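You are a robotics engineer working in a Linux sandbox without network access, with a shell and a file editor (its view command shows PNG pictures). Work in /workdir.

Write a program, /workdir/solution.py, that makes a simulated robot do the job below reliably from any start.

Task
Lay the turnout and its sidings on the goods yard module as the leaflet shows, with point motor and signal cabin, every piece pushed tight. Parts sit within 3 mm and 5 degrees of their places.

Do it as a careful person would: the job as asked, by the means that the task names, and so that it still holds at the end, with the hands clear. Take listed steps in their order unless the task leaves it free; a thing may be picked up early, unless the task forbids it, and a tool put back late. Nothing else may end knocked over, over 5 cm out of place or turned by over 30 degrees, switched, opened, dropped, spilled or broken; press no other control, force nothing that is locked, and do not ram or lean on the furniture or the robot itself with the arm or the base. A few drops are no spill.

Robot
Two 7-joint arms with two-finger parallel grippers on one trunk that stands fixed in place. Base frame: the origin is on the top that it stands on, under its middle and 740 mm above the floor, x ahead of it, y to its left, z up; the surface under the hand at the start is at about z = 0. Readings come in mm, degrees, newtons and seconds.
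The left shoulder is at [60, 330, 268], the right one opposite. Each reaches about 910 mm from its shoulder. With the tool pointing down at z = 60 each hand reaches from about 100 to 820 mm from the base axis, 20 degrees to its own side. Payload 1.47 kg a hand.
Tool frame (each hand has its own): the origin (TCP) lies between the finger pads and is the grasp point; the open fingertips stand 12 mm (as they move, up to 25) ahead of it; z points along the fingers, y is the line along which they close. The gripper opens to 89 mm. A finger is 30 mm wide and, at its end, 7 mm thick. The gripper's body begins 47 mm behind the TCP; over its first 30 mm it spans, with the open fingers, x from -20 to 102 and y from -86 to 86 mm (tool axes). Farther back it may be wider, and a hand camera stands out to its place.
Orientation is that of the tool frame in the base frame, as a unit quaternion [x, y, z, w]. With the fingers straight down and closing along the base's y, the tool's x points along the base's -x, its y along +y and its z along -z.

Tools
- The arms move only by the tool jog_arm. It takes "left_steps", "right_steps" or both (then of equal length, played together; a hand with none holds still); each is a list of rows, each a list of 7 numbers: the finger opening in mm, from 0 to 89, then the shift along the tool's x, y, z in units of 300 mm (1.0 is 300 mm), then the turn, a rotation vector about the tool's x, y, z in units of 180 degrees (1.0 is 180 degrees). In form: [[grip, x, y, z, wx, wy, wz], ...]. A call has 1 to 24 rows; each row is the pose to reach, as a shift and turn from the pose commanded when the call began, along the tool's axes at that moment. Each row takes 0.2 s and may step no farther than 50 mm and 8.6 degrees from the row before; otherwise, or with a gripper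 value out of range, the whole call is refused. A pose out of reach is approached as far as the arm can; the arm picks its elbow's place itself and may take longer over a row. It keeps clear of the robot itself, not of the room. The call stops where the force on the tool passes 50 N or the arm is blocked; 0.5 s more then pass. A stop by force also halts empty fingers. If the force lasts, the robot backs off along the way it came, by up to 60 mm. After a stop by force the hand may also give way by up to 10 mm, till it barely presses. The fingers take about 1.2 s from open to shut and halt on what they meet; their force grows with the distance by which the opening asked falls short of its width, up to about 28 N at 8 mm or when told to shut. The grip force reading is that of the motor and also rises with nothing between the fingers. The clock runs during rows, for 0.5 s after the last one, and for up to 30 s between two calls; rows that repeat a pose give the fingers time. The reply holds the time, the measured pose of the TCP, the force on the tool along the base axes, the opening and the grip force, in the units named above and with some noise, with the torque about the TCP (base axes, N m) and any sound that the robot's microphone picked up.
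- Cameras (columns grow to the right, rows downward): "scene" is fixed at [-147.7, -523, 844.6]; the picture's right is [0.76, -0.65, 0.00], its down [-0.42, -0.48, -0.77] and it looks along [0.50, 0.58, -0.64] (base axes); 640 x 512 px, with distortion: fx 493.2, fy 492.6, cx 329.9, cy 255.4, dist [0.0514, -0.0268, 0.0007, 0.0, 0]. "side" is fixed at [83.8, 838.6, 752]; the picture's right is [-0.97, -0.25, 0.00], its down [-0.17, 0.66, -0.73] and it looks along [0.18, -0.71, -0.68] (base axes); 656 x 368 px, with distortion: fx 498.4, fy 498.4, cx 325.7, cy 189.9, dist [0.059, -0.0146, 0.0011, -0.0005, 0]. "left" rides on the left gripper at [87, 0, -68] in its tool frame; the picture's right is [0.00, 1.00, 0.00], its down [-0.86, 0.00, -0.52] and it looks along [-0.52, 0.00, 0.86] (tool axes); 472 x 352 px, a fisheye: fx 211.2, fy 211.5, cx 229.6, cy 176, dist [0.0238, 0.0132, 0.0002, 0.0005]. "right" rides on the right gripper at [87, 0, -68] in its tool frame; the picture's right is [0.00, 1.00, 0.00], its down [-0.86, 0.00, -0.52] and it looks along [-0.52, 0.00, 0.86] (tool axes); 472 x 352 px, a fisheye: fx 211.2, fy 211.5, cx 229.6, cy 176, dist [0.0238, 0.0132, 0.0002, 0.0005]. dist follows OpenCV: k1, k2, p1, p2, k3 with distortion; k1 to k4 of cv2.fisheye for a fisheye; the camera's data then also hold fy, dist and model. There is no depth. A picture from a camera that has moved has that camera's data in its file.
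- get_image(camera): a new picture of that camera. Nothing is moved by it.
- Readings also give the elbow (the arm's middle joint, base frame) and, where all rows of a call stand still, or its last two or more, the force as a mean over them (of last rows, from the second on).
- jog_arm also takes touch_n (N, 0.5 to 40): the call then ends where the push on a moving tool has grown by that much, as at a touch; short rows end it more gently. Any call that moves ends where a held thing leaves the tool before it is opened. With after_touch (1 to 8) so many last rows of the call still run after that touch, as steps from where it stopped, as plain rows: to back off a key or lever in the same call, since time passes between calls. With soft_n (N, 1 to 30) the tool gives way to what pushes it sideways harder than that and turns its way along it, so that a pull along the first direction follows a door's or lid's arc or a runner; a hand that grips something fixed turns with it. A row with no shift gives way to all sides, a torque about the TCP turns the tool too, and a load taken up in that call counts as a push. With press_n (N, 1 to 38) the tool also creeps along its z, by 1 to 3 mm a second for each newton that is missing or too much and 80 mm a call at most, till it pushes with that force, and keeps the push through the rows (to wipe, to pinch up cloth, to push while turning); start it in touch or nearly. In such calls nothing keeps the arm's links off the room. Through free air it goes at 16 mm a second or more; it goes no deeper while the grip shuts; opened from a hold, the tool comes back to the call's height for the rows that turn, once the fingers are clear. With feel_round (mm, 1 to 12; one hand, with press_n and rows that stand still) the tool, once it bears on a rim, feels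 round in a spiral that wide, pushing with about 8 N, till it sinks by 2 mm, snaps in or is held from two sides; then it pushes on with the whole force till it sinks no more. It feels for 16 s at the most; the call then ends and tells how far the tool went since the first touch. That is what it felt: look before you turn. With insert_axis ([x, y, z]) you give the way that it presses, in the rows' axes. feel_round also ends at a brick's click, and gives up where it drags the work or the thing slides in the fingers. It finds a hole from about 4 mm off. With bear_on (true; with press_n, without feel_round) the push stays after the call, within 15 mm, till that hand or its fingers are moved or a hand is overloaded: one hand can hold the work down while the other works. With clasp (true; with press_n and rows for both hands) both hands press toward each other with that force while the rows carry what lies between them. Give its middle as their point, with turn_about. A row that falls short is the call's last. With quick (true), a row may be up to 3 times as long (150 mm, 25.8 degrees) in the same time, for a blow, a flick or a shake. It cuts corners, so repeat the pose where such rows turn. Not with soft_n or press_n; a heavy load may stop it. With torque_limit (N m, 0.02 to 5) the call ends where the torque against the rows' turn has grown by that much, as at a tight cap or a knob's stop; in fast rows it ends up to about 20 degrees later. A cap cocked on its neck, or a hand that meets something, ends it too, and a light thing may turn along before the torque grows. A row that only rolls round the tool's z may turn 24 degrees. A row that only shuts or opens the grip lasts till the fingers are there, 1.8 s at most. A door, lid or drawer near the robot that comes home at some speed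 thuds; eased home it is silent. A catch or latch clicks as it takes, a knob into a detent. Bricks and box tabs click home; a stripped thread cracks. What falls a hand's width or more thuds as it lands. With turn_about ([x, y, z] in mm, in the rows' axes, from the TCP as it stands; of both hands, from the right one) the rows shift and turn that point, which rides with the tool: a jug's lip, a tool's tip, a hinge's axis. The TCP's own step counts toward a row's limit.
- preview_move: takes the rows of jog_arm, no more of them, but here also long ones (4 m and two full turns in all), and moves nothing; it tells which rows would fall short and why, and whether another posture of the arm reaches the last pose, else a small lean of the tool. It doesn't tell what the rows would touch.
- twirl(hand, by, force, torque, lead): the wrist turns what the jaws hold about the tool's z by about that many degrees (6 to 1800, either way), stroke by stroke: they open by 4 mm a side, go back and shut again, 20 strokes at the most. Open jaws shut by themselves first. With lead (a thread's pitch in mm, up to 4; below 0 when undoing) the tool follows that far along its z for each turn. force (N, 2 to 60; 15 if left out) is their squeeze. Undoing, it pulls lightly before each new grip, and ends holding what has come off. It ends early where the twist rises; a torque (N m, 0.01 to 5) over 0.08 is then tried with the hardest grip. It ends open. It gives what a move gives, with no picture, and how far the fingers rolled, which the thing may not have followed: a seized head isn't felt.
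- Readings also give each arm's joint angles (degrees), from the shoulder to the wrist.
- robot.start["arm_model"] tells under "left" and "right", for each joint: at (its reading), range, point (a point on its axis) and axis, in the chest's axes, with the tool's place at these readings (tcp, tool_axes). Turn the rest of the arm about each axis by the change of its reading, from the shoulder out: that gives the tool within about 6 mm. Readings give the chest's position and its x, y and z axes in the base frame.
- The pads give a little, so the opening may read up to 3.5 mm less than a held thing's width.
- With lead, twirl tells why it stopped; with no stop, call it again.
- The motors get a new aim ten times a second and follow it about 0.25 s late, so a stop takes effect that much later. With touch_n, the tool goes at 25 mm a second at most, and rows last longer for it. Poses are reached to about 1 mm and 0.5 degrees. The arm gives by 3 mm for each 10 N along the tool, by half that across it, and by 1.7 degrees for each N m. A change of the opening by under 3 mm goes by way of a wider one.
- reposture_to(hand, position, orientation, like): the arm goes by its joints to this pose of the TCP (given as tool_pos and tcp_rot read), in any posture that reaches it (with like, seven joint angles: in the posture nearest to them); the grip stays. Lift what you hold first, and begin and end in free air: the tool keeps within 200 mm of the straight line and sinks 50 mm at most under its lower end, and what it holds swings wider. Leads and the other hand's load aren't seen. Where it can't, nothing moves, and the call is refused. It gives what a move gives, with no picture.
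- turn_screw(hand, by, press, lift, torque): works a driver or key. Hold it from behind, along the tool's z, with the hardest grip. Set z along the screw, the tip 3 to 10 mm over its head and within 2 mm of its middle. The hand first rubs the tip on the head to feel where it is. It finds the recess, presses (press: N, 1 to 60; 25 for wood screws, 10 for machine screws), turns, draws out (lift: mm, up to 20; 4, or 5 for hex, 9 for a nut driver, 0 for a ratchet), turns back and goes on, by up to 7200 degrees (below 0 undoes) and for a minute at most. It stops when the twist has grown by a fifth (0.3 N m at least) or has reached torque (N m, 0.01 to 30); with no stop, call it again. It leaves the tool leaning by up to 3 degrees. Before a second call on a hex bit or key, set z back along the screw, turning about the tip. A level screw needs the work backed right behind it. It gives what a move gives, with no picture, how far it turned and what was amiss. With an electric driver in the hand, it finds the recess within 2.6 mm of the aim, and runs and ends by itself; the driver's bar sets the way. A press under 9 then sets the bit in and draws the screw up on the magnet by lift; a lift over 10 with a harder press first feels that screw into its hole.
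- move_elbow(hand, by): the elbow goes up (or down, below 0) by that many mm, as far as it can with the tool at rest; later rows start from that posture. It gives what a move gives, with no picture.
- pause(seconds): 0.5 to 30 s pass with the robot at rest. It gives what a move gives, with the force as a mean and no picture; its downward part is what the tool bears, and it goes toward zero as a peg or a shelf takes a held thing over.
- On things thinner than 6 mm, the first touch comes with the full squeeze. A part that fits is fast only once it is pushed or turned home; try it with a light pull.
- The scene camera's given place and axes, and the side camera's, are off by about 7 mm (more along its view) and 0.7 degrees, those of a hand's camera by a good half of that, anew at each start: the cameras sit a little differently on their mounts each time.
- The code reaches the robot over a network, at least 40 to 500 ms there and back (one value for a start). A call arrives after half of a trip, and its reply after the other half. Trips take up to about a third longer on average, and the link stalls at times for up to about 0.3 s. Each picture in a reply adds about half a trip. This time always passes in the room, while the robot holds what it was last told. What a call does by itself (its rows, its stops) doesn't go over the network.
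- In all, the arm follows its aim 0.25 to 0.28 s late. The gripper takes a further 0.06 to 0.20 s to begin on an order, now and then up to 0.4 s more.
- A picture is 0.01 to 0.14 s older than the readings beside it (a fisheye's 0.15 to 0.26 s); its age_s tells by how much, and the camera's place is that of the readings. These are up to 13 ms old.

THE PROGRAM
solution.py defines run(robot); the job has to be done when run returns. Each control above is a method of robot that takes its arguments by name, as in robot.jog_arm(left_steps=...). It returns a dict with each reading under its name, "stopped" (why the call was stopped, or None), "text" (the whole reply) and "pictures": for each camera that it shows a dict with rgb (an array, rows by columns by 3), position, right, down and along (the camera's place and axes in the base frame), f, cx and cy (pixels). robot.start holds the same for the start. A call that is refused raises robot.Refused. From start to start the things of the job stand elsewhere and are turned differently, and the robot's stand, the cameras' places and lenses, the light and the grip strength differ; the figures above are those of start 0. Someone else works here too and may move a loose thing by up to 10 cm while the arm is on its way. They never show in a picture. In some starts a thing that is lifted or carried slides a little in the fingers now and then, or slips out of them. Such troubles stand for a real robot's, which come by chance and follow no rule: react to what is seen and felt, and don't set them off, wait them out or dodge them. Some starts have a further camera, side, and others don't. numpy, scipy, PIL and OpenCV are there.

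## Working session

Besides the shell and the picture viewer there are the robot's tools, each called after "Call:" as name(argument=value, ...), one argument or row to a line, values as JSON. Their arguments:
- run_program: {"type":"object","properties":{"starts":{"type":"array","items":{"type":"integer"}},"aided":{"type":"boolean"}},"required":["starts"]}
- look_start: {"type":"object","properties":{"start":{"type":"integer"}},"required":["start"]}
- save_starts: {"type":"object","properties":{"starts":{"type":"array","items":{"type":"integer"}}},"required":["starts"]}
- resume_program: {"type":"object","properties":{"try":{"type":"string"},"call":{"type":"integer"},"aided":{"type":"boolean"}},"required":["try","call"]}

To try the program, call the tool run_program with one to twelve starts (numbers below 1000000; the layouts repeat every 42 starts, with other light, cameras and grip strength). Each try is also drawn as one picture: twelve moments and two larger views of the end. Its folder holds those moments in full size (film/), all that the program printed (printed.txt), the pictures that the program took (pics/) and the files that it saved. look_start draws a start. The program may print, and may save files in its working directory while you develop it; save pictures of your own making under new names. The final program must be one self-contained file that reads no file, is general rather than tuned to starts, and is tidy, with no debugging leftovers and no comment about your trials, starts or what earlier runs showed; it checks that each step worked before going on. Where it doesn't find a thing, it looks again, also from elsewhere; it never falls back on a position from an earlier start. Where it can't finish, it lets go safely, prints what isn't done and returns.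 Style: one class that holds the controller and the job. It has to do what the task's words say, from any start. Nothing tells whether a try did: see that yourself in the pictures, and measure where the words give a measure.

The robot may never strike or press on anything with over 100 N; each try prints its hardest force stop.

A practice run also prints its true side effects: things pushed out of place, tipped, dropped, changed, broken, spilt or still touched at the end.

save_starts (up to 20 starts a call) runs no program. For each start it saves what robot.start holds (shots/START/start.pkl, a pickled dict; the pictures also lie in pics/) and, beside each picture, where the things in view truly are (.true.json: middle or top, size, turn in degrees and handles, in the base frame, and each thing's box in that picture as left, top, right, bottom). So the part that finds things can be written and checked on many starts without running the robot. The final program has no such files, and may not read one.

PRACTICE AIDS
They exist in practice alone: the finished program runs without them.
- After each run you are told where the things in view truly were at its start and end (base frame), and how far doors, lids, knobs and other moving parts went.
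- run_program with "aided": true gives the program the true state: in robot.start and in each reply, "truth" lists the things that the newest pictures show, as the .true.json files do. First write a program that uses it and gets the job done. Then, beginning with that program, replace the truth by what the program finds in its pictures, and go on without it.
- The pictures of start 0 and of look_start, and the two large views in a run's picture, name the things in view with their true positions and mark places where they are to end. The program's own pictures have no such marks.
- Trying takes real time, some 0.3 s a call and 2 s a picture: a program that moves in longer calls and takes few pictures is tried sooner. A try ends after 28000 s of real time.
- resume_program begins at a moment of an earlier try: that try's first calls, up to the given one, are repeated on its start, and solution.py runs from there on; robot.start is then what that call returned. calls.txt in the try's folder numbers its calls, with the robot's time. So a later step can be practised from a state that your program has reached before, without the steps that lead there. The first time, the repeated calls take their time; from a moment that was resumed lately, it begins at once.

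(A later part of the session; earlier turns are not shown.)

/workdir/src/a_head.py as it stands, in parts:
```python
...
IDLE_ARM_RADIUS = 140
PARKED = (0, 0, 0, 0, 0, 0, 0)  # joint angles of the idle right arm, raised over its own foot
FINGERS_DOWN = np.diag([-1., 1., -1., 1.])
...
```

```bash
cd /workdir && sed -i 's/^PARKED = (0, 0, 0, 0, 0, 0, 0)  # joint angles of the idle right arm, raised over its own foot/PARKED = (8, -35, 0, 92, 0, 122, -82)  # joint angles of the idle right arm, raised out of the way/' src/a_head.py && grep -n PARKED src/a_head.py && python build.py dev.py && awk 'length>100' solution.py; cat dev.py tail.py; cat src/class.txt; cat src/e_arm.py
```

```text
53:PARKED = (8, -35, 0, 92, 0, 122, -82)  # joint angles of the idle right arm, raised out of the way
        return any(self.occupied([view], points, unseen=1).mean() < 0.4 for view in self.close_views)
                    except robot.Refused as e: s.say('   ??', k.get('position') and np.round(k['position']), str(e)[:200]); raise
        if control == 'jog_arm': r = k['left_steps'][-1]; aim = aim @ pose_of(np.array(r[1:4]) * 300, np.array(r[4:]) * 180)
            l = s.readings; snd = [t.replace('(left hand): the force on the tool changed by as much as was asked; the commanded pose now','')[:150] for t in l['text'].split('\n') if not t.startswith(('left_', 'right_', 'chest', 'clock', 'left joints'))]
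            if control != 'pause' or snd: s.say('  ', control[:3], '%.0f' % l['clock'], {a: b for a, b in k.items() if a in ('touch_n', 'press_n')} or '', l['left_tool_pos'], (s.tool() - aim)[:3, 3] if control == 'jog_arm' else (np.array(k['like']) - l[k['hand'] + '_joint angles']).__abs__().max().round() if 'like' in k else '', np.round(l['left_joint angles']).astype(int), 'F', l['left_wrist_force'], 'o', l['left_opening'], snd or '')
        s.shots.append(dict(rgb=rgb, tool=tool, opening=opening, tag=s.tag, held=s.held and (s.held.part.name, s.held.pose), poses={n: p.pose for n, p in s.parts.items()}))
    def brief(s, p): return '%s(%.1f %.1f %.1f)' % (p.name[:3], *apply(p.pose, (p.fine[:, :3].min(0) + p.fine[:, :3].max(0)) / 2)[0, :2], np.degrees(np.arctan2(p.pose[1, 0], p.pose[0, 0]))) if p.pose is not None else p.name + ' NONE'
        super().find_parts(*a, **k); s.say('FOUND board', s.board[:2, 3], turn_of(s.board)[2].round(2), *[s.brief(p) for p in s.parts.values() if not p.seated])
            s.say(' fit', part.name[:3], [v.n for v, _ in sights], 'q%.2f s%.0f' % (f.quality, f.score), 'd', apply(d, part.middle)[0] - part.middle, turn_of(d), *(('off', apply(e, part.middle)[0] - part.middle, turn_of(e)[2].round(1)) if length(e[:3, 3]) < 40 else ()))
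        part = g.part; P = part.pose @ g.pose; s.say('GRASP', s.brief(part), 'yaw %.0f' % np.degrees(np.arctan2(-P[0, 1], P[1, 1])), 'lean %.0f' % np.degrees(np.arctan2(P[2, 0], -P[2, 2])), 'w%.1f o%.1f cost%.1f' % (g.width, g.gap, g.cost), g.centre, 'to', g.target[:2, 3])
        super().find_rest(part, views); s.say('REST', part.pose[2, :3].round(2).tolist(), apply(part.pose, part.middle)[0], part.perched)
        s.tag = 'inspect'; s.say('== inspect'); super().inspect(tol); s.say('OFFSETS', *[s.offset_of(s.parts[n]) for n in LAST_CHECKS])
    pickle.dump(dict(shots=b.shots, lens={k: v for k, v in b.lens.items() if k != 'rgb'}, mount=b.mount, board=b.board, tint=b.table_tint), open('shots.pkl', 'wb'))


import pickle, time
np.set_printoptions(suppress=True, linewidth=200, precision=1)
class Dev(YardBuilder):
    def __init__(s, robot):
        s.shots = []; s.out = open('log.txt', 'w'); s.tag = ''
        super().__init__(robot)
        class Spy:
            Refused = robot.Refused
            def __getattr__(_, n):
                def call(**k):
                    try: return getattr(robot, n)(**k)
                    except robot.Refused as e: s.say('   ??', k.get('position') and np.round(k['position']), str(e)[:200]); raise
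                return call
        s.robot = Spy()
    def say(s, *a): print(*a, file=s.out, flush=True)
    def act(s, control, **k):
        aim = s.aim.copy()
        if control == 'jog_arm': r = k['left_steps'][-1]; aim = aim @ pose_of(np.array(r[1:4]) * 300, np.array(r[4:]) * 180)
        old = s.readings
        try:
            ok = super().act(control, **k)
            if s.readings is old: s.say('   !! refused', control)
            return ok
        except Trouble as t: s.say('   !!', t); raise
        finally:
            l = s.readings; snd = [t.replace('(left hand): the force on the tool changed by as much as was asked; the commanded pose now','')[:150] for t in l['text'].split('\n') if not t.startswith(('left_', 'right_', 'chest', 'clock', 'left joints'))]
            if control != 'pause' or snd: s.say('  ', control[:3], '%.0f' % l['clock'], {a: b for a, b in k.items() if a in ('touch_n', 'press_n')} or '', l['left_tool_pos'], (s.tool() - aim)[:3, 3] if control == 'jog_arm' else (np.array(k['like']) - l[k['hand'] + '_joint angles']).__abs__().max().round() if 'like' in k else '', np.round(l['left_joint angles']).astype(int), 'F', l['left_wrist_force'], 'o', l['left_opening'], snd or '')
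    def make_view(s, rgb, tool, opening):
        s.shots.append(dict(rgb=rgb, tool=tool, opening=opening, tag=s.tag, held=s.held and (s.held.part.name, s.held.pose), poses={n: p.pose for n, p in s.parts.items()}))
        v = super().make_view(rgb, tool, opening); v.n = len(s.shots) - 1; return v
    def brief(s, p): return '%s(%.1f %.1f %.1f)' % (p.name[:3], *apply(p.pose, (p.fine[:, :3].min(0) + p.fine[:, :3].max(0)) / 2)[0, :2], np.degrees(np.arctan2(p.pose[1, 0], p.pose[0, 0]))) if p.pose is not None else p.name + ' NONE'
    def find_parts(s, *a, **k):
        super().find_parts(*a, **k); s.say('FOUND board', s.board[:2, 3], turn_of(s.board)[2].round(2), *[s.brief(p) for p in s.parts.values() if not p.seated])
    def refine(s, part, pose, sights, *a, **k):
        f = super().refine(part, pose, sights, *a, **k)
        if not k.get('rough'):
            d = np.linalg.inv(pose) @ f.pose; e = np.linalg.inv(s.place_of(part)) @ f.pose
            s.say(' fit', part.name[:3], [v.n for v, _ in sights], 'q%.2f s%.0f' % (f.quality, f.score), 'd', apply(d, part.middle)[0] - part.middle, turn_of(d), *(('off', apply(e, part.middle)[0] - part.middle, turn_of(e)[2].round(1)) if length(e[:3, 3]) < 40 else ()))
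        return f
    def grasp(s, g):
        part = g.part; P = part.pose @ g.pose; s.say('GRASP', s.brief(part), 'yaw %.0f' % np.degrees(np.arctan2(-P[0, 1], P[1, 1])), 'lean %.0f' % np.degrees(np.arctan2(P[2, 0], -P[2, 2])), 'w%.1f o%.1f cost%.1f' % (g.width, g.gap, g.cost), g.centre, 'to', g.target[:2, 3])
        super().grasp(g)
    def find_rest(s, part, views):
        super().find_rest(part, views); s.say('REST', part.pose[2, :3].round(2).tolist(), apply(part.pose, part.middle)[0], part.perched)
    def drag(s, part, spots):
        s.say('DRAG', s.brief(part)); super().drag(part, spots); s.say(' dragged to', s.brief(part))
    def glide(s, goal):
        ok = super().glide(goal)
        if not ok: s.say('GLIDEFAIL')
        return ok
    def fit(s, part, unsure):
        s.tag = part.name; s.say('==', part.name)
        try: super().fit(part, unsure)
        except Trouble as t: s.say('TROUBLE', t); raise
    def inspect(s, tol):
        s.tag = 'inspect'; s.say('== inspect'); super().inspect(tol); s.say('OFFSETS', *[s.offset_of(s.parts[n]) for n in LAST_CHECKS])
def resumed(robot, s):
    now = robot.start; robot.start = pickle.load(open(f'/workdir/shots/{s}/start.pkl', 'rb'))
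    b = Dev(robot); b.readings = now; b.aim = b.tool(); return b
def dump(b):
    import resource
    b.say('cpu', time.process_time(), resource.getrusage(0).ru_maxrss // 1000)
    pickle.dump(dict(shots=b.shots, lens={k: v for k, v in b.lens.items() if k != 'rgb'}, mount=b.mount, board=b.board, tint=b.table_tint), open('shots.pkl', 'wb'))
def run(robot):
    b = Dev(robot)
    try: b.run()
    finally: dump(b)


def run(robot):
    YardBuilder(robot).run()
class YardBuilder:
    """Finds the board and the parts with the left hand's camera and fits the parts in order."""

    def __init__(self, robot):
        self.robot, self.readings = robot, robot.start
        self.aim, self.opening = self.tool(), 89
        self.held, self.failures, self.close_views = None, [], []
        self.snaps = self.pops = 0

        self.lens = robot.start['pictures']['left']
        axes = [self.lens[axis] for axis in ('right', 'down', 'along')]
        self.mount = np.linalg.inv(self.tool()) @ frame_of(axes, self.lens['position'])

        chest = frame_of(robot.start['chest axes'], robot.start['chest position'])
        arm = {key: np.array(value) for key, value in robot.start['arm_model']['left'].items()}
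        self.arm = SimpleNamespace(
            at=arm['at'], range=arm['range'], points=apply(chest, arm['point']),
            axes=arm['axis'] / length(arm['axis'])[:, None] @ chest[:3, :3].T,
            tool=chest @ frame_of(arm['tool_axes'], arm['tcp']))
        other_shoulder = robot.start['arm_model']['right']['point'][0]
        self.posts = np.vstack([self.arm.points[0], apply(chest, [(0, 0, 0), other_shoulder])])
        self.posts[:, 2] = 0

        self.parts = {name: self.model(name) for name in ['stub', *PLACES]}
        self.board = self.table_tint = self.clutter = None
        self.ground = self.room = self.heights = None


    # ---------------------------------------------------------------- reach and clearance

    def forward(self, joints):
        """Tool poses for rows of joint angles, with each joint's point and axis."""
        turns = pose_of(turn=self.arm.axes * (joints - self.arm.at)[..., None])
        turns[..., :3, 3] = self.arm.points - apply(turns, self.arm.points[:, None])[..., 0, :]
        chain = np.stack(list(itertools.accumulate(np.swapaxes(turns, 0, 1), np.matmul)), 1)
        return (chain[:, -1] @ self.arm.tool, apply(chain, self.arm.points[:, None])[..., 0, :],
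                (chain[..., :3, :3] @ self.arm.axes[..., None])[..., 0])

    def solve(self, poses, joints, reserve=3):
        """Joint angles near the given ones that reach the poses, and how awkward they are."""
        low, high = self.arm.range.T
        joints = np.broadcast_to(joints, (len(poses), 7)).astype(float)
        tool, _, axes = self.forward(joints)
        roll = np.linalg.inv(tool) @ poses
        joints[:, 6] += np.sign(axes[0, 6] @ tool[0, :3, 2]) * np.degrees(
            np.arctan2(roll[:, 1, 0] - roll[:, 0, 1], roll[:, 0, 0] + roll[:, 1, 1]))
        for _ in range(14):
            tool, points, axes = self.forward(joints)
            turn = np.radians(turn_of(poses @ np.linalg.inv(tool)))
            miss = np.c_[(poses - tool)[:, :3, 3], 300 * turn]
            slopes = np.concatenate([np.cross(axes, tool[:, None, :3, 3] - points), 300 * axes], 2)
            damped = np.swapaxes(slopes, 1, 2) @ slopes + 100 * np.eye(6)
            step = np.degrees(slopes @ np.linalg.solve(damped, miss[..., None]))[..., 0]
            joints += step / np.maximum(abs(step).max(1, keepdims=True) / 25, 1)
            joints[:, :6] = np.clip(joints, low, high)[:, :6]
        joints[:, 6] = (joints[:, 6] + 180) % 360 - 180
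        slack = np.minimum(joints - low, high - joints)
        awkward = ((joints[:, 2] / 70) ** 2 + (joints[:, 4] / 80) ** 2
                   + (np.maximum(1 - slack / (20, 20, 20, 10, 20, 20, 25), 0) ** 2).sum(1) * 4)
        return joints, np.where((length(miss) < 0.5) & (slack.min(1) >= reserve), awkward, np.inf)

    def all_postures(self, poses):
        """Joint angles for each pose from several places of the elbow, the least awkward first."""
        x, y, _ = (apply(poses, [0, 0, -250])[:, 0] - self.arm.points[0]).T
        bearing = self.arm.axes[0, 2] * np.degrees(np.arctan2(y, x))
        seeds = np.array([(-swing, -10 - abs(swing) / 2, swing, 140, 0, 50, 0)
                          for swing in (0, 25, -25, 50, -50)])
        seeds = seeds + np.multiply.outer(bearing, np.eye(7)[:1])
        joints, awkward = self.solve(poses.repeat(5, 0), seeds.reshape(-1, 7))
        order = awkward.reshape(-1, 5).argsort(1) + 5 * np.arange(len(poses))[:, None]
        return joints[order], awkward[order]

    def postures(self, poses):
        joints, awkward = self.all_postures(poses)
        return joints[:, 0], awkward[:, 0]

    @staticmethod
    def cells_of(points):
        cells = np.clip(points[..., :2] - MAP_CORNER, 0, MAP_SIZE - 1).astype(int)
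        return cells[..., 0], cells[..., 1]

    def map_room(self):
        """Heights of all but the parts; leaflet and bottles get all the room they may take."""
        x, y = np.ix_(*map(np.arange, MAP_CORNER + 0.5, MAP_CORNER + MAP_SIZE))
        if self.board is None:
            room = self.ground = np.full(MAP_SIZE, 120, np.uint8)
        else:
            across, along = (a * x + b * y + c for a, b, _, c in np.linalg.inv(self.board)[:2])
            self.ground = np.uint8(BOARD[2] * ((abs(across) < BOARD[0]) & (abs(along) < BOARD[1])))
            room = np.maximum(self.ground, 2 * (across - BOARD[0] - 5))
            room = np.maximum(room, 100 * (along > BOARD[1] + 60))
        if self.clutter is not None:
            clutter = np.zeros(MAP_SIZE, np.uint8)
            clutter[self.cells_of(self.clutter)] = CLUTTER_HEIGHT
            room = np.maximum(room, cv2.dilate(clutter, disc(4)))
        for post, radius in zip(self.posts, (POST_RADIUS, POST_RADIUS, IDLE_ARM_RADIUS)):
            room = np.maximum(room, 255 * (np.hypot(x - post[0], y - post[1]) < radius))
        self.room = np.uint8(np.minimum(room, 255))
        self.map_heights()

    def with_parts(self, heights, without):
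        """A height map with the known parts, but for one, added to it."""
        heights, points = heights.copy(), self.others(without)
        np.maximum.at(heights, self.cells_of(points), np.uint8(np.maximum(points[:, 2] + 0.5, 0)))
        return heights

    def map_heights(self, without=None):
        """Adds the parts to the room's heights, and widens these by each of the margins."""
        heights = self.with_parts(self.room, without)
        self.heights = np.dstack([cv2.dilate(heights, disc(margin)) for margin in MARGINS])

    def outline(self, opening, load=None):
        """Points all over the hand, and over the part in a grip, in the tool's frame."""
        boxes = self.finger_boxes(opening) + HAND_BOXES
        points = [fill(box, step) for box, step in zip(boxes, [4] * 4 + [8] * 4 + [12, 12, 20])]
        if load:
            points.append(apply(np.linalg.inv(load.pose), load.part.medium[::3, :3]))
        return np.vstack(points)

    def clearance(self, poses, outline):
        """For each pose, the number of margins that the outline keeps."""
        points = apply(poses, outline)
        above = np.minimum(points[..., 2:] - 1, 254) > self.heights[self.cells_of(points)]
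        return above.all(-2).sum(-1)

    def routes(self, start, joints, goal, outline):
        """Safe and low ways to the goal: first the direct one, then wider round the posts.

        A way leads straight up and out, by the joints to the goal's side, then in and down.
        """
        floors = np.arange(25, 300, 15)
        ends = np.array([raised(pose, np.maximum(floors - apply(pose, outline)[:, 2].min(), 0))
                         for pose in (start, goal)])
        needed = max(self.clearance(ends[:, -1], outline).min(), 1)
        (best, *others), awkward = (rows[0] for rows in self.all_postures(goal[None]))
        others = [other for other, cost in zip(others, awkward[1:])
                  if cost < awkward[0] + 2 and abs(other - best).max() > 90]
        bows = ((0, 0), (60, 0), (120, 1), (60, 5))
        for (out, lowest), posture in itertools.product(bows, [best, *others[:1]]):
            outward = pose_of(np.linspace(0, (out, 0, 0), out // 10 + 1))
            firsts, first_costs = self.solve(outward[-1] @ ends[0], joints, reserve=-5)
            lasts, last_costs = self.solve(outward[-1] @ ends[1], posture)
            for index in lowest + np.flatnonzero(np.isfinite(last_costs[lowest:])):
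                up, over = ends[:, index]
                if np.isfinite(first_costs[index]) or distance(outward[-1] @ up, start) < 1:
                    swing = self.forward(np.linspace(firsts[index], lasts[index], 90))[0]
                    path = np.concatenate([outward @ up, swing, outward[::-1] @ over])
                    if self.clearance(raised(path, -CLEARANCE), outline).min() >= needed:
                        yield SimpleNamespace(leave=[up, outward[-1] @ up], joints=lasts[index],
                                              enter=[outward[-1] @ over, over, goal],
                                              floor=floors[index], path=path)
                        break

    # ---------------------------------------------------------------- moving the arm

    def tool(self):
        turn = Rotation.from_quat(self.readings['left_tcp_rot']).as_rotvec(degrees=True)
        return pose_of(self.readings['left_tool_pos'], turn)

    def listen(self, reply):
        """Counts the joints that were heard to snap shut or to pop open."""
        sounds = ' '.join(line for line in reply['text'].splitlines() if line.startswith('heard'))
        self.snaps += sounds.count('snap')
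        self.pops += sounds.count('pop')
        return reply

    def act(self, control, **arguments):
        """Calls one of the robot's controls, and tells whether that call ran to its end."""
        try:
            self.readings = self.listen(getattr(self.robot, control)(**arguments))
        except self.robot.Refused:
            return False
        if self.held and self.readings['left_opening'] < self.held.opening - 3:
            grip, self.held, self.aim = self.held, None, self.tool()
            grip.part.pose = grip.part.last_seen = self.aim @ np.linalg.inv(grip.pose)
            raise Trouble(f'the {grip.part.name} slipped out of the fingers')
        return not self.readings['stopped'] and 'out of reach' not in self.readings['text']

    def arrive(self, pose):
        """Takes a pose as the commanded one if the tool is there, and tells whether it is."""
        there = distance(self.tool(), pose) <= 6
        self.aim = pose if there else self.tool()
        return there

    def move(self, pose, step=30, **options):
        """Goes to a pose in a straight line, and tells whether it got there."""
        change = np.linalg.inv(self.aim) @ pose
        shift, turn = change[:3, 3], turn_of(change)
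        if length(shift) + length(turn) < 0.05:
            return True
        count = min(int(max(length(shift) / step, length(turn) / 4)) + 1, 24)
        rows = np.outer(np.arange(1, count + 1) / count, [*shift / 300, *turn / 180]).tolist()
        if self.act('jog_arm', left_steps=[[self.opening, *row] for row in rows], **options):
            return self.arrive(pose)
        share = (np.linalg.inv(self.aim) @ self.tool())[:3, 3] @ shift / (shift @ shift + 1e-9)
        self.arrive(self.aim @ pose_of(share * shift, share * turn))
        return distance(self.tool(), pose) <= 2

    def set_fingers(self, opening):
        self.opening = float(np.clip(opening, 0, 89))
        self.act('jog_arm', left_steps=[[self.opening, 0, 0, 0, 0, 0, 0]])

    def reposture(self, hand, pose, joints):
        return self.act('reposture_to', hand=hand, position=pose[:3, 3].tolist(),
                        orientation=Rotation.from_matrix(pose[:3, :3]).as_quat().tolist(),
                        like=list(map(float, joints)))

    def travel(self, goal):
        """Goes up, over and down to a pose as low as is safe, and tells whether it got there."""
        outline = self.outline(self.readings['left_opening'], self.held)
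        for route in self.routes(self.aim, self.readings['left_joint angles'], goal, outline):
            if not all(map(self.move, route.leave)):
                return False
            if self.reposture('left', route.enter[0], route.joints):
                return self.arrive(route.enter[0]) and all(map(self.move, route.enter))
            if not (self.arrive(route.leave[1]) and self.move(route.leave[0])):
                return False
        return False

    def glide(self, goal):
        """Carries the held part to a pose just above what is under it, so it cannot fall far."""
        outline = self.outline(self.readings['left_opening'], self.held)
        route = next(self.routes(self.aim, self.readings['left_joint angles'], goal, outline), None)
        if not route:
            return False
        points, steps = apply(route.path, outline), np.linalg.inv(route.path[:-1]) @ route.path[1:]
        under = self.heights[self.cells_of(points)][..., -1]
        lifts = (under * (under < 255) - points[..., 2]).max(1) + CLEARANCE
        lifts[-1] = max(lifts[-1], goal[2, 3] - route.path[-1, 2, 3])
        run = np.r_[0, np.cumsum(np.maximum(length(steps[:, :3, 3]), 3 * length(turn_of(steps))))]
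        path = raised(route.path, (lifts - 0.7 * abs(run - run[:, None])).max(1))
        path = path[[*np.unique(run // 12, return_index=True)[1], -1]]
        joints = self.readings['left_joint angles']
        for pose in path:
            joints, awkward = self.solve(pose[None], joints)
            if awkward[0] > 6:
                return False
        if not self.move(path[0], step=15):
            return False
        for poses in np.array_split(path[1:], len(path) // 20 + 1):
            changes = np.linalg.inv(self.aim) @ poses
            rows = np.c_[changes[:, :3, 3] / 300, turn_of(changes) / 180].tolist()
            done = self.act('jog_arm', left_steps=[[self.opening, *row] for row in rows])
            if not self.arrive(poses[-1] if done else self.tool()) or not done:
                return False
        return self.move(goal, step=15)

    def look(self):
        self.act('pause', seconds=0.5)
        picture = self.listen(self.robot.get_image(camera='left'))['pictures']['left']
        return self.make_view(picture['rgb'], self.tool(), self.readings['left_opening'])

    def look_from(self, stands):
        """Views from those places of the camera, each with its yaw, that the arm can get to."""
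        to_tool = pose_of(-self.mount[:3, 3])
        poses = [pose_of(place) @ pointing(yaw, 10) @ to_tool for place, yaw in stands]
        return [self.look() for pose in poses if self.travel(pose)]

    def look_at(self, part, side):
        """A close view of the part, as nearly as may be from above one of its long sides."""
        points, middle = apply(part.pose, part.coarse[::4, :3]), apply(part.pose, part.middle)[0]
        slants = grid(*[np.linspace(-0.6, 0.6, 5)] * 2, [1]).reshape(-1, 3)
        eyes = middle + slants / length(slants)[:, None] * (215 if part.long else 175)
        tools = pointing(*grid(np.arange(0, 360, 30), (-20, 0, 20, 40)).reshape(-1, 2).T)
        poses = (pose_of(eyes)[:, None] @ tools @ pose_of(-self.mount[:3, 3])).reshape(-1, 4, 4)
        seen = apply(np.linalg.inv(poses @ self.mount), points)
        right, down, _ = np.moveaxis(seen, -1, 0) / length(seen)
        hidden = ((abs(right) > 0.7) | (down > 0.15) | (down < -0.66)).mean(1)
        across = min(part.pose[:3, :3:2].T, key=lambda axis: abs(axis[2]))
        wanted = (0.55 * side * across - slants)[:, :2]
        cramped = np.maximum(180 - poses[:, 0, 3], 0) / 50
        cost = 10 * hidden + 3 * length(wanted).repeat(len(tools)) + cramped
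        best = np.argsort(cost)[:400]
        hand = np.vstack([self.outline(opening)[::5] for opening in (25, 55, 89)])
        best = best[self.clearance(raised(poses[best], -20), hand) == len(MARGINS)][:150]
        joints, awkward = self.postures(poses[best])
        cost = cost[best] + awkward + abs(joints - self.readings['left_joint angles']).max(1) / 150
        for index in np.argsort(cost)[:min(8, np.isfinite(cost).sum())]:
            if self.travel(poses[best[index]]):
                return self.look()
        raise Trouble(f'found no place from which to look at the {part.name}')
```

```bash
cd /workdir && cat src/f_hold.py src/d_find.py
```

```text
    # ---------------------------------------------------------------- holding the parts

    def grip_at(self, part, tips, lean, shallow):
        """The grip with the fingertips at this pose in the part's frame, or None if it is poor."""
        points = apply(np.linalg.inv(tips), part.medium[:, :3])
        x, y, z = points.T
        between = y[(abs(x) < 17) & (z < 1)]
        at_palm = (z < -62) & (x > -45) & (x < 112)
        if len(between) == 0 or not 12 < np.ptp(between) < 78 or at_palm.any():
            return None
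        on_pads = (abs(x) < 14) & (z < -1) & (z > -36)
        sides = [points[on_pads & (abs(y - edge) < 0.8)] for edge in (between.min(), between.max())]
        if min(map(len, sides)) < 2:
            return None
        centres = np.array([side.mean(0) for side in sides])
        contact = min(length(np.ptp(side, axis=0)) for side in sides)
        if contact < 11 or abs(centres[0, 0] - centres[1, 0]) > contact / 2:
            return None
        width = np.ptp(between)
        pose = tips @ pose_of((0, between.min() + width / 2, -self.fingertip(width)))
        return SimpleNamespace(part=part, pose=pose, width=width,
                               centre=apply(tips, centres.mean(0))[0],
                               weakness=30 / contact + abs(lean) / 40 + shallow ** 2 / 23)

    def grips_along(self, part, pose, stations, floors):
        """Grips at frames on the ground under the part, with each lean and height of the tips."""
        grips = []
        for station, lean, floor in itertools.product(stations, LEANS, floors):
            tips = raised(station @ pointing(0, lean), floor + 15 * abs(np.sin(np.radians(lean))))
            grips.append(self.grip_at(part, np.linalg.inv(pose) @ tips, lean, floor - min(floors)))
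        return [grip for grip in grips if grip]

    def carrying_grips(self, part, pose):
        """Ways to hold the part as it lies; they are tilted with it if it leans on something."""
        tilt = np.cross(upward(pose), (0, 0, 1))
        level = pose_of(turn=np.degrees(tilt / np.sinc(np.arcsin(length(tilt)) / np.pi))) @ pose
        points, middle = apply(level, part.medium[:, :3]), apply(level, part.middle)[0]
        x, y, _ = min(level[:3, :3].T, key=lambda axis: abs(axis[2]))
        step, bends = (8, np.linspace(0, BRANCH_SLOPE, 3)) if part.long else (4, [0])
        stations, under = [], pose_of((*middle[:2], points[:, 2].min()))
        for quarter, bend in itertools.product(range(4), bends):
            heading = yawed(np.degrees(np.arctan2(y, x) - bend * level[2, 2]) + 90 * quarter)
            run = (points - middle) @ heading[:3, 0]
            stations += [under @ heading @ pose_of((along, 0, 0))
                         for along in step * np.arange(run.min() // step, run.max() // step + 2)]
        floors = np.maximum(TIP_HEIGHTS, np.ptp(points[:, 2]) - (28, 28, 18))
        grips = self.grips_along(part, level, stations, set(floors))
        return grips if level[2, 2] > 0.5 else grips + self.carrying_grips(part, np.eye(4))

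    def pushing_grips(self, part):
        """Grips that lie square across a track piece."""
        stations = []
        for run in range(16, 48 if part.name == 'turnout' else TRACK_LENGTH[part.name] - 8, 8):
            before, middle, after = self.track_middle(part.name, run + np.array([-1, 0, 1]))
            heading = np.degrees(np.arctan((after - before) / 2)) if part.name == 'curve' else 0
            stations += [part.pose @ pose_of((middle, -run, 0), (0, 0, heading + turn))
                         for turn in (-90, 90)]
        return self.grips_along(part, part.pose, stations, TIP_HEIGHTS[:2])

    def choose_grip(self, grips, source, target, spot):
        """The best grip that suits its part in both poses, near a spot on it; or None."""
        options = []
        for grip in grips:
            poses = np.array([source, target]) @ grip.pose
            if poses[:, 2, 2].max() > -0.2:
                continue
            outline = self.outline(grip.width + 5)
            room = self.clearance(poses, outline).min()
            if room:
                berth = length(apply(poses, outline)[..., None, :2] - self.posts[:, :2]).min()
                room = np.clip(np.searchsorted(MARGINS, berth - POST_BERTH), 1, room)
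                cramped = (3, 1, 0.2, 0)[room - 1] + 2 * max(POST_BERTH - berth, 0)
                failed = sum(distance(pose, other) < 15
                             for pose in poses for other in self.failures)
                off = length((grip.centre - spot)[:2]) / (25 if grip.part.long else 6)
                options.append(SimpleNamespace(
                    **vars(grip), target=target, gap=grip.width + (5, 6, 9, 14)[room - 1],
                    poses=np.concatenate([poses, raised(poses, [HOVER, 22])]),
                    cost=grip.weakness + cramped + off + 2 * failed))
        options = sorted(options, key=lambda grip: grip.cost)[:200]
        if not options:
            return None
        joints, awkward = self.postures(np.concatenate([grip.poses for grip in options]))
        for grip, rows, costs in zip(options, joints.reshape(-1, 4, 7), awkward.reshape(-1, 4)):
            grip.joints = rows[0]
            grip.cost += costs.sum() / 2 + abs(rows[0] - rows[1]).max() / 200
        best = SimpleNamespace(cost=np.inf)
        for grip in sorted(options, key=lambda grip: grip.cost):
            if grip.cost < best.cost and distance(source, target) > 2 * RUN_UP:
                outline = self.outline(grip.width, grip)
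                route = next(self.routes(grip.poses[0], grip.joints, grip.poses[3], outline), None)
                grip.cost += max(route.floor - 55, 0) / 30 if route else np.inf
            best = min(best, grip, key=lambda grip: grip.cost)
        return best if best.cost < np.inf else None

    def grasp(self, grip):
        """Takes hold of a part after a last look at it."""
        part = grip.part
        self.map_heights()
        self.failures.append(part.pose @ grip.pose)
        self.set_fingers(grip.gap)
        if not self.travel(pose_of(HOVER * upward(part.pose)) @ part.pose @ grip.pose):
            raise Trouble(f'found no way to the {part.name}')
        view, before, earlier = self.look(), part.pose, self.close_views
        self.sight(part, [view])
        if earlier and distance(before, part.pose) < 4:
            self.sight(part, earlier + [view])
        pose = part.pose @ grip.pose
        self.move(pose_of(40 * upward(part.pose)) @ pose)
        if not self.move(pose, step=3, touch_n=4):
            raise Trouble(f'the fingers did not get down to the {part.name}')
        self.set_fingers(grip.width - 10)
        if abs(self.readings['left_opening'] - grip.width + 1) > 4:
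            raise Trouble(f'the fingers did not close on the {part.name} as expected')
        self.failures.pop()
        miss = np.linalg.inv(pose) @ self.tool()
        grip.pose = grip.pose @ pose_of(miss[:3, 3] * (1, 0, 1), turn_of(miss) * (0, 1, 0))
        self.held, grip.opening = grip, self.readings['left_opening']
        self.map_heights(without=part)

    def release(self, target):
        """Opens the fingers and lifts them clear of the part, which then rests at the target."""
        grip, self.held = self.held, None
        miss = self.tool()[:3, 3] - (target @ grip.pose)[:3, 3]
        grip.part.pose = grip.part.last_seen = pose_of(miss * (1, 1, 0)) @ target
        self.close_views, grip.part.perched = [], False
        self.set_fingers(grip.gap)
        self.move(raised(self.aim, HOVER))
        self.map_heights()

    def bring_over(self, target):
        """Carries the held part to a little above the target."""
        pose = target @ self.held.pose
        if not (self.glide(raised(pose, 22)) or self.travel(raised(pose, 22))):
            self.failures.append(pose)
            raise Trouble(f'found no way to carry the {self.held.part.name}')

    def set_down(self, target):
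        self.bring_over(target)
        self.move(raised(target @ self.held.pose, -4), step=1.2, touch_n=3)
        self.release(target)

    def drag(self, part, spots):
        """Presses the shut fingertips on top of the part and draws it towards a free spot."""
        points, middle = apply(part.pose, part.medium[:, :3]), apply(part.pose, part.middle)[0]
        pulls = yawed(np.arange(0, 360, 30))[:, :3, 0] * 36
        room = self.clearance(raised(pose_of(np.linspace(pulls / 4, pulls, 4)), 4), points)
        rest_of_way = length((middle + pulls)[:, None] - spots).min(1, initial=1000)
        pull = pulls[((room.sum(0) + 20 * room.all(0)) * 10 - rest_of_way).argmax()]
        top = points[length(points[:, :2] - middle[:2]) < 15, 2].max() + self.fingertip(0)
        starts = pose_of((*middle[:2], top)) @ pointing(np.arange(0, 360, 15), 0)
        poses = np.array([starts, pose_of(pull) @ starts])
        cost = self.postures(poses.reshape(-1, 4, 4))[1].reshape(2, -1).sum(0)
        cost[self.clearance(poses, self.outline(0)).min(0) == 0] = np.inf
        self.map_heights()
        self.set_fingers(0)
        start = starts[cost.argmin()]
        if cost.min() == np.inf or not self.travel(raised(start, 20)):
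            raise Trouble(f'found no grip on the {part.name}')
        self.move(raised(start, -10), step=1.5, touch_n=3)
        self.move(pose_of(pull) @ self.aim, step=2, press_n=6)
        self.aim = self.tool()
        self.move(raised(self.aim, HOVER))
        part.pose = part.last_seen = pose_of(pull) @ part.pose
        self.map_heights()

    def let_go(self):
        """Lowers what is in the fingers till it touches, opens them and draws the hand clear."""
        self.held = None
        self.act('pause', seconds=1)
        if self.readings['left_opening'] > self.opening + 3:
            lowest = apply(self.aim, self.outline(self.readings['left_opening']))[:, 2].min()
            self.move(raised(self.aim, -lowest), step=2, touch_n=3)
        self.set_fingers(self.readings['left_opening'] + 5)
        self.move(raised(self.aim, np.clip(130 - self.aim[2, 3], 0, 2 * HOVER)))
        self.move(pose_of((np.clip(230 - self.aim[0, 3], 0, 2 * HOVER), 0, 0)) @ self.aim)
    # ---------------------------------------------------------------- finding the parts

    def others(self, part):
        """Points all over the known parts but this one."""
        return np.vstack([apply(other.pose, other.fine[:, :3]) for other in self.parts.values()
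                          if other is not part and other.pose is not None] + [np.zeros((0, 3))])

    def unexplained(self, view, part):
        """Mask of the pixels that show neither the robot nor another known part."""
        return view.clear * (1 - cv2.dilate(self.silhouette(view, self.others(part)), disc(1)))

    def evidence(self, view, part):
        """The view's material odds, in thousandths, where the part may show.

        A perched part also shows over other parts; there the odds are taken against these.
        """
        odds = self.material_odds(view)
        if not part.perched:
            return np.int16(odds * (1000 * self.unexplained(view, part)))
        rival = np.zeros_like(view.clear)
        for other in self.parts.values():
            if other is not part and other.pose is not None:
                shape = self.silhouette(view, apply(other.pose, other.fine[:, :3]))
                likeliest = odds[np.unique(other.coarse[:, 6]).astype(int)].max(0)
                rival = np.maximum(rival, cv2.dilate(shape, disc(1)) * likeliest)
        return np.int16((odds - rival) * (1000 * view.clear))

    @staticmethod
    def lit(patches, pose):
        """The patches in their colours for this pose: a block's sides are pale if they face up."""
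        patches, block = patches.copy(), patches[:, 6] == MATERIALS.index('block')
        upturned = patches[:, 3:6] @ pose[2, :3] > 0.35 * length(patches[:, 3:6])
        patches[block & upturned & (patches[:, 5] == 0), 6] = MATERIALS.index('plywood')
        patches[block & (patches[:, 5] < 0), 6] = MATERIALS.index('underside')
        return patches

    def visible(self, part, patches, pose, view):
        """Those patches that face the camera and are not hidden by the part itself."""
        rays = apply(np.linalg.inv(pose), self.eye(view)) - patches[:, :3]
        facing = (rays * patches[:, 3:6]).sum(1) > 0
        patches, rays = patches[facing], rays[facing] / length(rays[facing])[:, None]
        start = patches[:, :3] + 0.3 * np.sign(patches[:, 3:6]) - part.corner
        cells = (start + np.arange(0.5, 30, 0.8)[:, None, None] * rays) // VOXEL
        cells = np.clip(cells.astype(int), 0, np.array(part.voxels.shape) - 1)
        return self.lit(patches[~part.voxels[tuple(cells.T)].any(1)], pose)

    def settle(self, part, poses, terrain):
        """The poses raised or lowered till the part just touches a height map, if one is given."""
        if terrain is None:
            return poses
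        points = apply(poses, part.coarse[::3 if part.long else 1, :3])
        return raised(poses, (terrain[self.cells_of(points)] - points[..., 2]).max(-1))

    def support(self, view, odds, patches, poses):
        """Summed odds under the patches for each pose, and the pixels that they cover."""
        into_camera = np.float32(np.linalg.inv(view.tool @ self.mount) @ poses)
        patches = np.float32(patches)
        places = apply(into_camera, patches[:, :3])
        areas = patches[:, 3:6] @ np.swapaxes(into_camera[:, :3, :3], 1, 2)
        covered = np.maximum(-np.einsum('ijk,ijk->ij', places, areas), 0)
        covered *= self.lens['f'] ** 2 / np.einsum('ijk,ijk->ij', places, places) ** 1.5
        where = self.pixels(places)
        height, width = view.clear.shape
        where = np.float32(np.clip(where, 0, (width - 1, height - 1)))
        counted = covered * cv2.remap(view.clear, where, None, cv2.INTER_NEAREST)
        where[..., 1] += height * patches[:, 6]
        found = cv2.remap(odds.reshape(-1, width), where, None, cv2.INTER_LINEAR)
        return (covered * found).sum(1) / 1000, counted.sum(1)

    def refine(self, part, pose, sights, spread, terrain=None, rough=False):
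        """Best pose near a guess, given pairs of a view and its evidence.

        spread tells how far the part may be shifted along and turned about the base's axes.
        """
        free, mean = np.flatnonzero(spread), np.zeros(6)
        covariance = np.diag(np.square(spread, dtype=float)[free])
        pivot = pose_of(apply(pose, part.middle)[0])
        random = np.random.default_rng(0)

        def moved(change):
            change = pivot @ pose_of(change[..., :3], change[..., 3:]) @ np.linalg.inv(pivot)
            return self.settle(part, change @ pose, terrain)

        def score(poses):
            return np.sum([self.support(view, odds, patches, poses)
                           for (view, odds), patches in zip(sights, shown)], 0)

        finest = part.medium if part.long else part.fine
        for skin in [part.coarse] if rough else [part.medium, finest]:
            shown = [self.visible(part, skin, moved(mean), view) for view, _ in sights]
            for _ in range(3 + 2 * len(free)):
                steps = np.zeros((6 * len(free), 6))
                steps[:, free] = random.multivariate_normal(0 * free, covariance, len(steps))
                steps = np.vstack([steps, -steps])
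                spreads_off = length((mean + steps)[:, free] / np.take(spread, free))
                doubt = (5 if rough else 40) * spreads_off ** 2
                best = steps[np.argsort(doubt - score(moved(mean + steps))[0])[:2 * len(free)]]
                mean += best.mean(0)
                covariance = 0.55 * covariance + 0.45 * best[:, free].T @ best[:, free] / len(best)
        (total, _), pixels = score(np.array([moved(mean), pose]))
        return SimpleNamespace(pose=moved(mean), score=total, quality=total / (pixels.max() + 50))

    def occupied(self, views, points, unseen=0):
        """For a two-dimensional array of points, the share of views that show a thing there."""
        votes, weights = np.zeros((2, *points.shape[:2]))
        for view in views:
            rays = points - self.eye(view)
            weight = self.sample(view, view.clear, points) * (rays[..., 2] / length(rays)) ** 4
            taken = cv2.blur(np.float32(self.material_odds(view)[0] > 0), (3, 3))
            votes += weight * self.sample(view, taken, points)
            weights += weight
        return np.float32((votes + 0.02 * unseen) / (weights + 0.02))

    def has_gone(self, part):
        """Whether the latest close views show bare ground where a loose part was."""
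        if part.seated or part.pose is None:
            return False
        points = apply(part.pose, part.coarse[:, :3])[None]
        return any(self.occupied([view], points, unseen=1).mean() < 0.4 for view in self.close_views)

    def on_ground(self, points):
        """The points of the table or the board under these."""
        on_board = (abs(apply(np.linalg.inv(self.board), points)) < BOARD)[..., :2].all(-1)
        return np.concatenate([points[..., :2], BOARD[2] * on_board[..., None]], -1)

    def resting(self, part, turn=(0, 0, 0)):
        """The part, turned so, lying on the ground with its middle over the origin."""
        pose = pose_of(turn=turn) @ pose_of(-part.middle)
        return raised(pose, -apply(pose, part.medium[:, :3])[:, 2].min())

    def crowding(self, view, part, pose):
        """How much of a ring around the part shows anything but ground and known parts."""
        shape = self.silhouette(view, apply(pose, part.fine[:, :3]))
        ring = (cv2.dilate(shape, disc(6)) > cv2.dilate(shape, disc(2))) & (view.clear > 0)
        strange = self.material_odds(view)[0] * self.unexplained(view, part) > 0.5
        return strange[ring].sum() / (ring.sum() + 1)

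    def search(self, part, views, cells, blobs, rest, terrain=None):
        """Best fit of the part with its middle on one of the cells, which lie in numbered blobs.

        Given a terrain, the part is settled on it and may lean.
        """
        sights = [(view, self.evidence(view, part)) for view in views]
        ranks = length(cells[:, None] - [self.eye(view) for view in views]).argsort(1).argsort(1)
        turned = yawed(np.arange(0, 360, 6 if part.long else 15)) @ rest
        poses = np.array([self.settle(part, cell @ turned, terrain) for cell in pose_of(cells)])
        lean = 0 if terrain is None else 15
        patches = self.lit(part.coarse[part.coarse[:, 3:6] @ rest[2, :3] > -1], rest)
        patches = patches[length(patches[:, 3:6]) > 6][::3 if part.long else 1]
        sums = np.zeros((2, *poses.shape[:2]))
        for (view, odds), rank in zip(sights, ranks.T):
            near = np.flatnonzero(rank < 3)
            for batch in (near[first:first + 20] for first in range(0, len(near), 20)):
                found = self.support(view, odds, patches, poses[batch].reshape(-1, 4, 4))
                sums[:, batch] += np.reshape(found, (2, -1, len(turned)))
        quality, fits = sums[0] / (sums[1] + 50), []
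        while len(fits) < 5 and quality.max() > (fits[0].quality - 1 if fits else -np.inf):
            cell, yaw = np.unravel_index(quality.argmax(), quality.shape)
            near = [sight for sight, rank in zip(sights, ranks[cell]) if rank < 3]
            blob = np.flatnonzero(blobs == blobs[cell])
            yaws = yaw - np.arange(0, len(turned), len(turned) // (2 if part.long else 4))
            fit = max((self.refine(part, poses[blob[quality[blob, yaw].argmax()], yaw], near,
                                   (5, 5, 0, lean, lean, 6), terrain, rough=True) for yaw in yaws),
                      key=lambda fit: fit.quality)
            fit.quality -= 4 * np.mean([self.crowding(view, part, fit.pose) for view, _ in near])
            fit.quality -= 0.7 * (self.room[self.cells_of(cells[cell])] == CLUTTER_HEIGHT)
            fits = sorted(fits + [fit], key=lambda fit: -fit.quality)
            quality[blob] = -np.inf
        return fits[0]

    def find_parts(self, views):
        """Finds the loose parts in a survey, surest first, and maps the other things about."""
        plan = self.on_ground(grid(np.arange(-10, 540, 3), np.arange(-330, 900, 3), [0])[:, :, 0])
        taken = cv2.blur(self.occupied(views, plan + (0, 0, 8)), (3, 3))
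        across, along, _ = np.moveaxis(apply(np.linalg.inv(self.board), plan), -1, 0)
        taken[across > BOARD[0] - 5] = 0
        for part in self.parts.values():
            part.pose, part.perched = part.pose if part.seated else None, False
        for names in (['turnout'], ['curve'], PLACES, PLACES, PLACES):
            free = np.uint8((taken > 0.5) & (self.gap_to_parts(plan) > 4))
            depth = cv2.distanceTransform(free, cv2.DIST_L2, 3)
            ridge = (depth > cv2.dilate(depth, disc(2)) - 0.5) & (depth > 0) & (depth < 10)
            ridge &= abs(along) < 400
            blobs = cv2.connectedComponents(free)[1][ridge]
            fits = [(self.search(part, views, plan[ridge], blobs, self.resting(part)), part)
                    for part in map(self.parts.get, names) if part.pose is None and ridge.any()]
            for fit, part in sorted(fits, key=lambda pair: -pair[0].quality):
                middle = apply(fit.pose, part.middle)
                needed = 0.2 if self.gap_to_last_seen(part, middle)[0] < 6 else 1.3
                if fit.quality > needed and self.gap_to_parts(middle)[0] > 5:
                    part.pose = part.last_seen = fit.pose
        for part in self.parts.values():
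            if part.pose is None:
                near = part.last_seen is None or self.gap_to_last_seen(part, plan) < 140
                self.find_fallen(part, views, plan, taken * near * (along < BOARD[1]))
        self.clutter = plan[(taken > 0.65) & (self.gap_to_parts(plan) > 12)]
        self.map_room()

    def find_fallen(self, part, views, plan, taken):
        """Looks about the unexplained spots for a part that fell over, or onto the others."""
        free = np.uint8((taken > 0.2) & (self.gap_to_parts(plan) > 4))
        cells = plan[::2, ::2][cv2.dilate(free, disc(3))[::2, ::2] > 0]
        part.perched, terrain = True, self.with_parts(self.ground, part)
        fits = [self.search(part, views, cells, cells[:, :2] // 40 @ (1000, 1),
                            self.resting(part, rest), terrain) for rest in RESTS if len(cells)]
        fit = max(fits, key=lambda fit: fit.quality, default=None)
        if fit and fit.quality > 0.15:
            part.pose = fit.pose

    @staticmethod
    def gap_to_last_seen(part, points):
        middle = np.inf if part.last_seen is None else apply(part.last_seen, part.middle)
        return length(points - middle)

    def gap_to_parts(self, points, but=None):
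        """How far each point is from the nearest known part, seen from above."""
        return cKDTree(self.others(but)[:, :2]).query(points[..., :2], distance_upper_bound=20)[0]

    def sight(self, part, views, flips=(0,)):
        """Brings the part's pose up to date from close views; it has to be about where it was."""
        sights = [(view, self.evidence(view, part)) for view in views]
        centre = part.pose @ pose_of(part.middle)
        turns = pose_of(turn=np.outer(flips, upward(part.pose) @ centre[:3, :3]))
        fit = max((self.refine(part, guess, sights, (3, 3, 0, 0, 0, 3))
                   for guess in centre @ turns @ pose_of(-part.middle)), key=lambda fit: fit.score)
        if fit.quality < (0.2 if part.perched else 0.8):
            raise Trouble(f'the {part.name} is not where it was')
        part.pose, self.close_views = fit.pose, views

    def find_rest(self, part, views):
        """Tells from close views on which of its sides the part lies, and whether it leans."""
        points, middle = apply(part.pose, part.coarse[:, :3]), apply(part.pose, part.middle)
        part.perched = (self.gap_to_parts(points, part) < 1).mean() > 0.15
        sights = [(view, self.evidence(view, part)) for view in views]
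        steps, terrain = np.arange(-12, 13, 4), self.with_parts(self.ground, part)
        cells = self.on_ground(middle + grid(steps, steps, [0]).reshape(-1, 3))
        uneven = np.ptp(terrain[self.cells_of(points)]) > 5
        flat, leaning = [], []
        for rest in RESTS:
            if part.long and (rest[0] != 0) != (abs(part.pose[2, 1]) > 0.7):
                continue
            query = part, views, cells, np.zeros(len(cells)), self.resting(part, rest)
            flat.append(self.refine(part, self.search(*query).pose, sights, (3, 3, 0, 0, 0, 3)))
            rough, lean = (self.search(*query, terrain), 10) if uneven else (flat[-1], 4)
            leaning.append(self.refine(part, rough.pose, sights, (3, 3, 0, lean, lean, 3), terrain))
        flat[0].score *= 1.03
        flat, leaning = (max(fits, key=lambda fit: fit.score) for fits in (flat, leaning))
        part.pose = (leaning if leaning.score > 1.07 * flat.score else flat).pose
```

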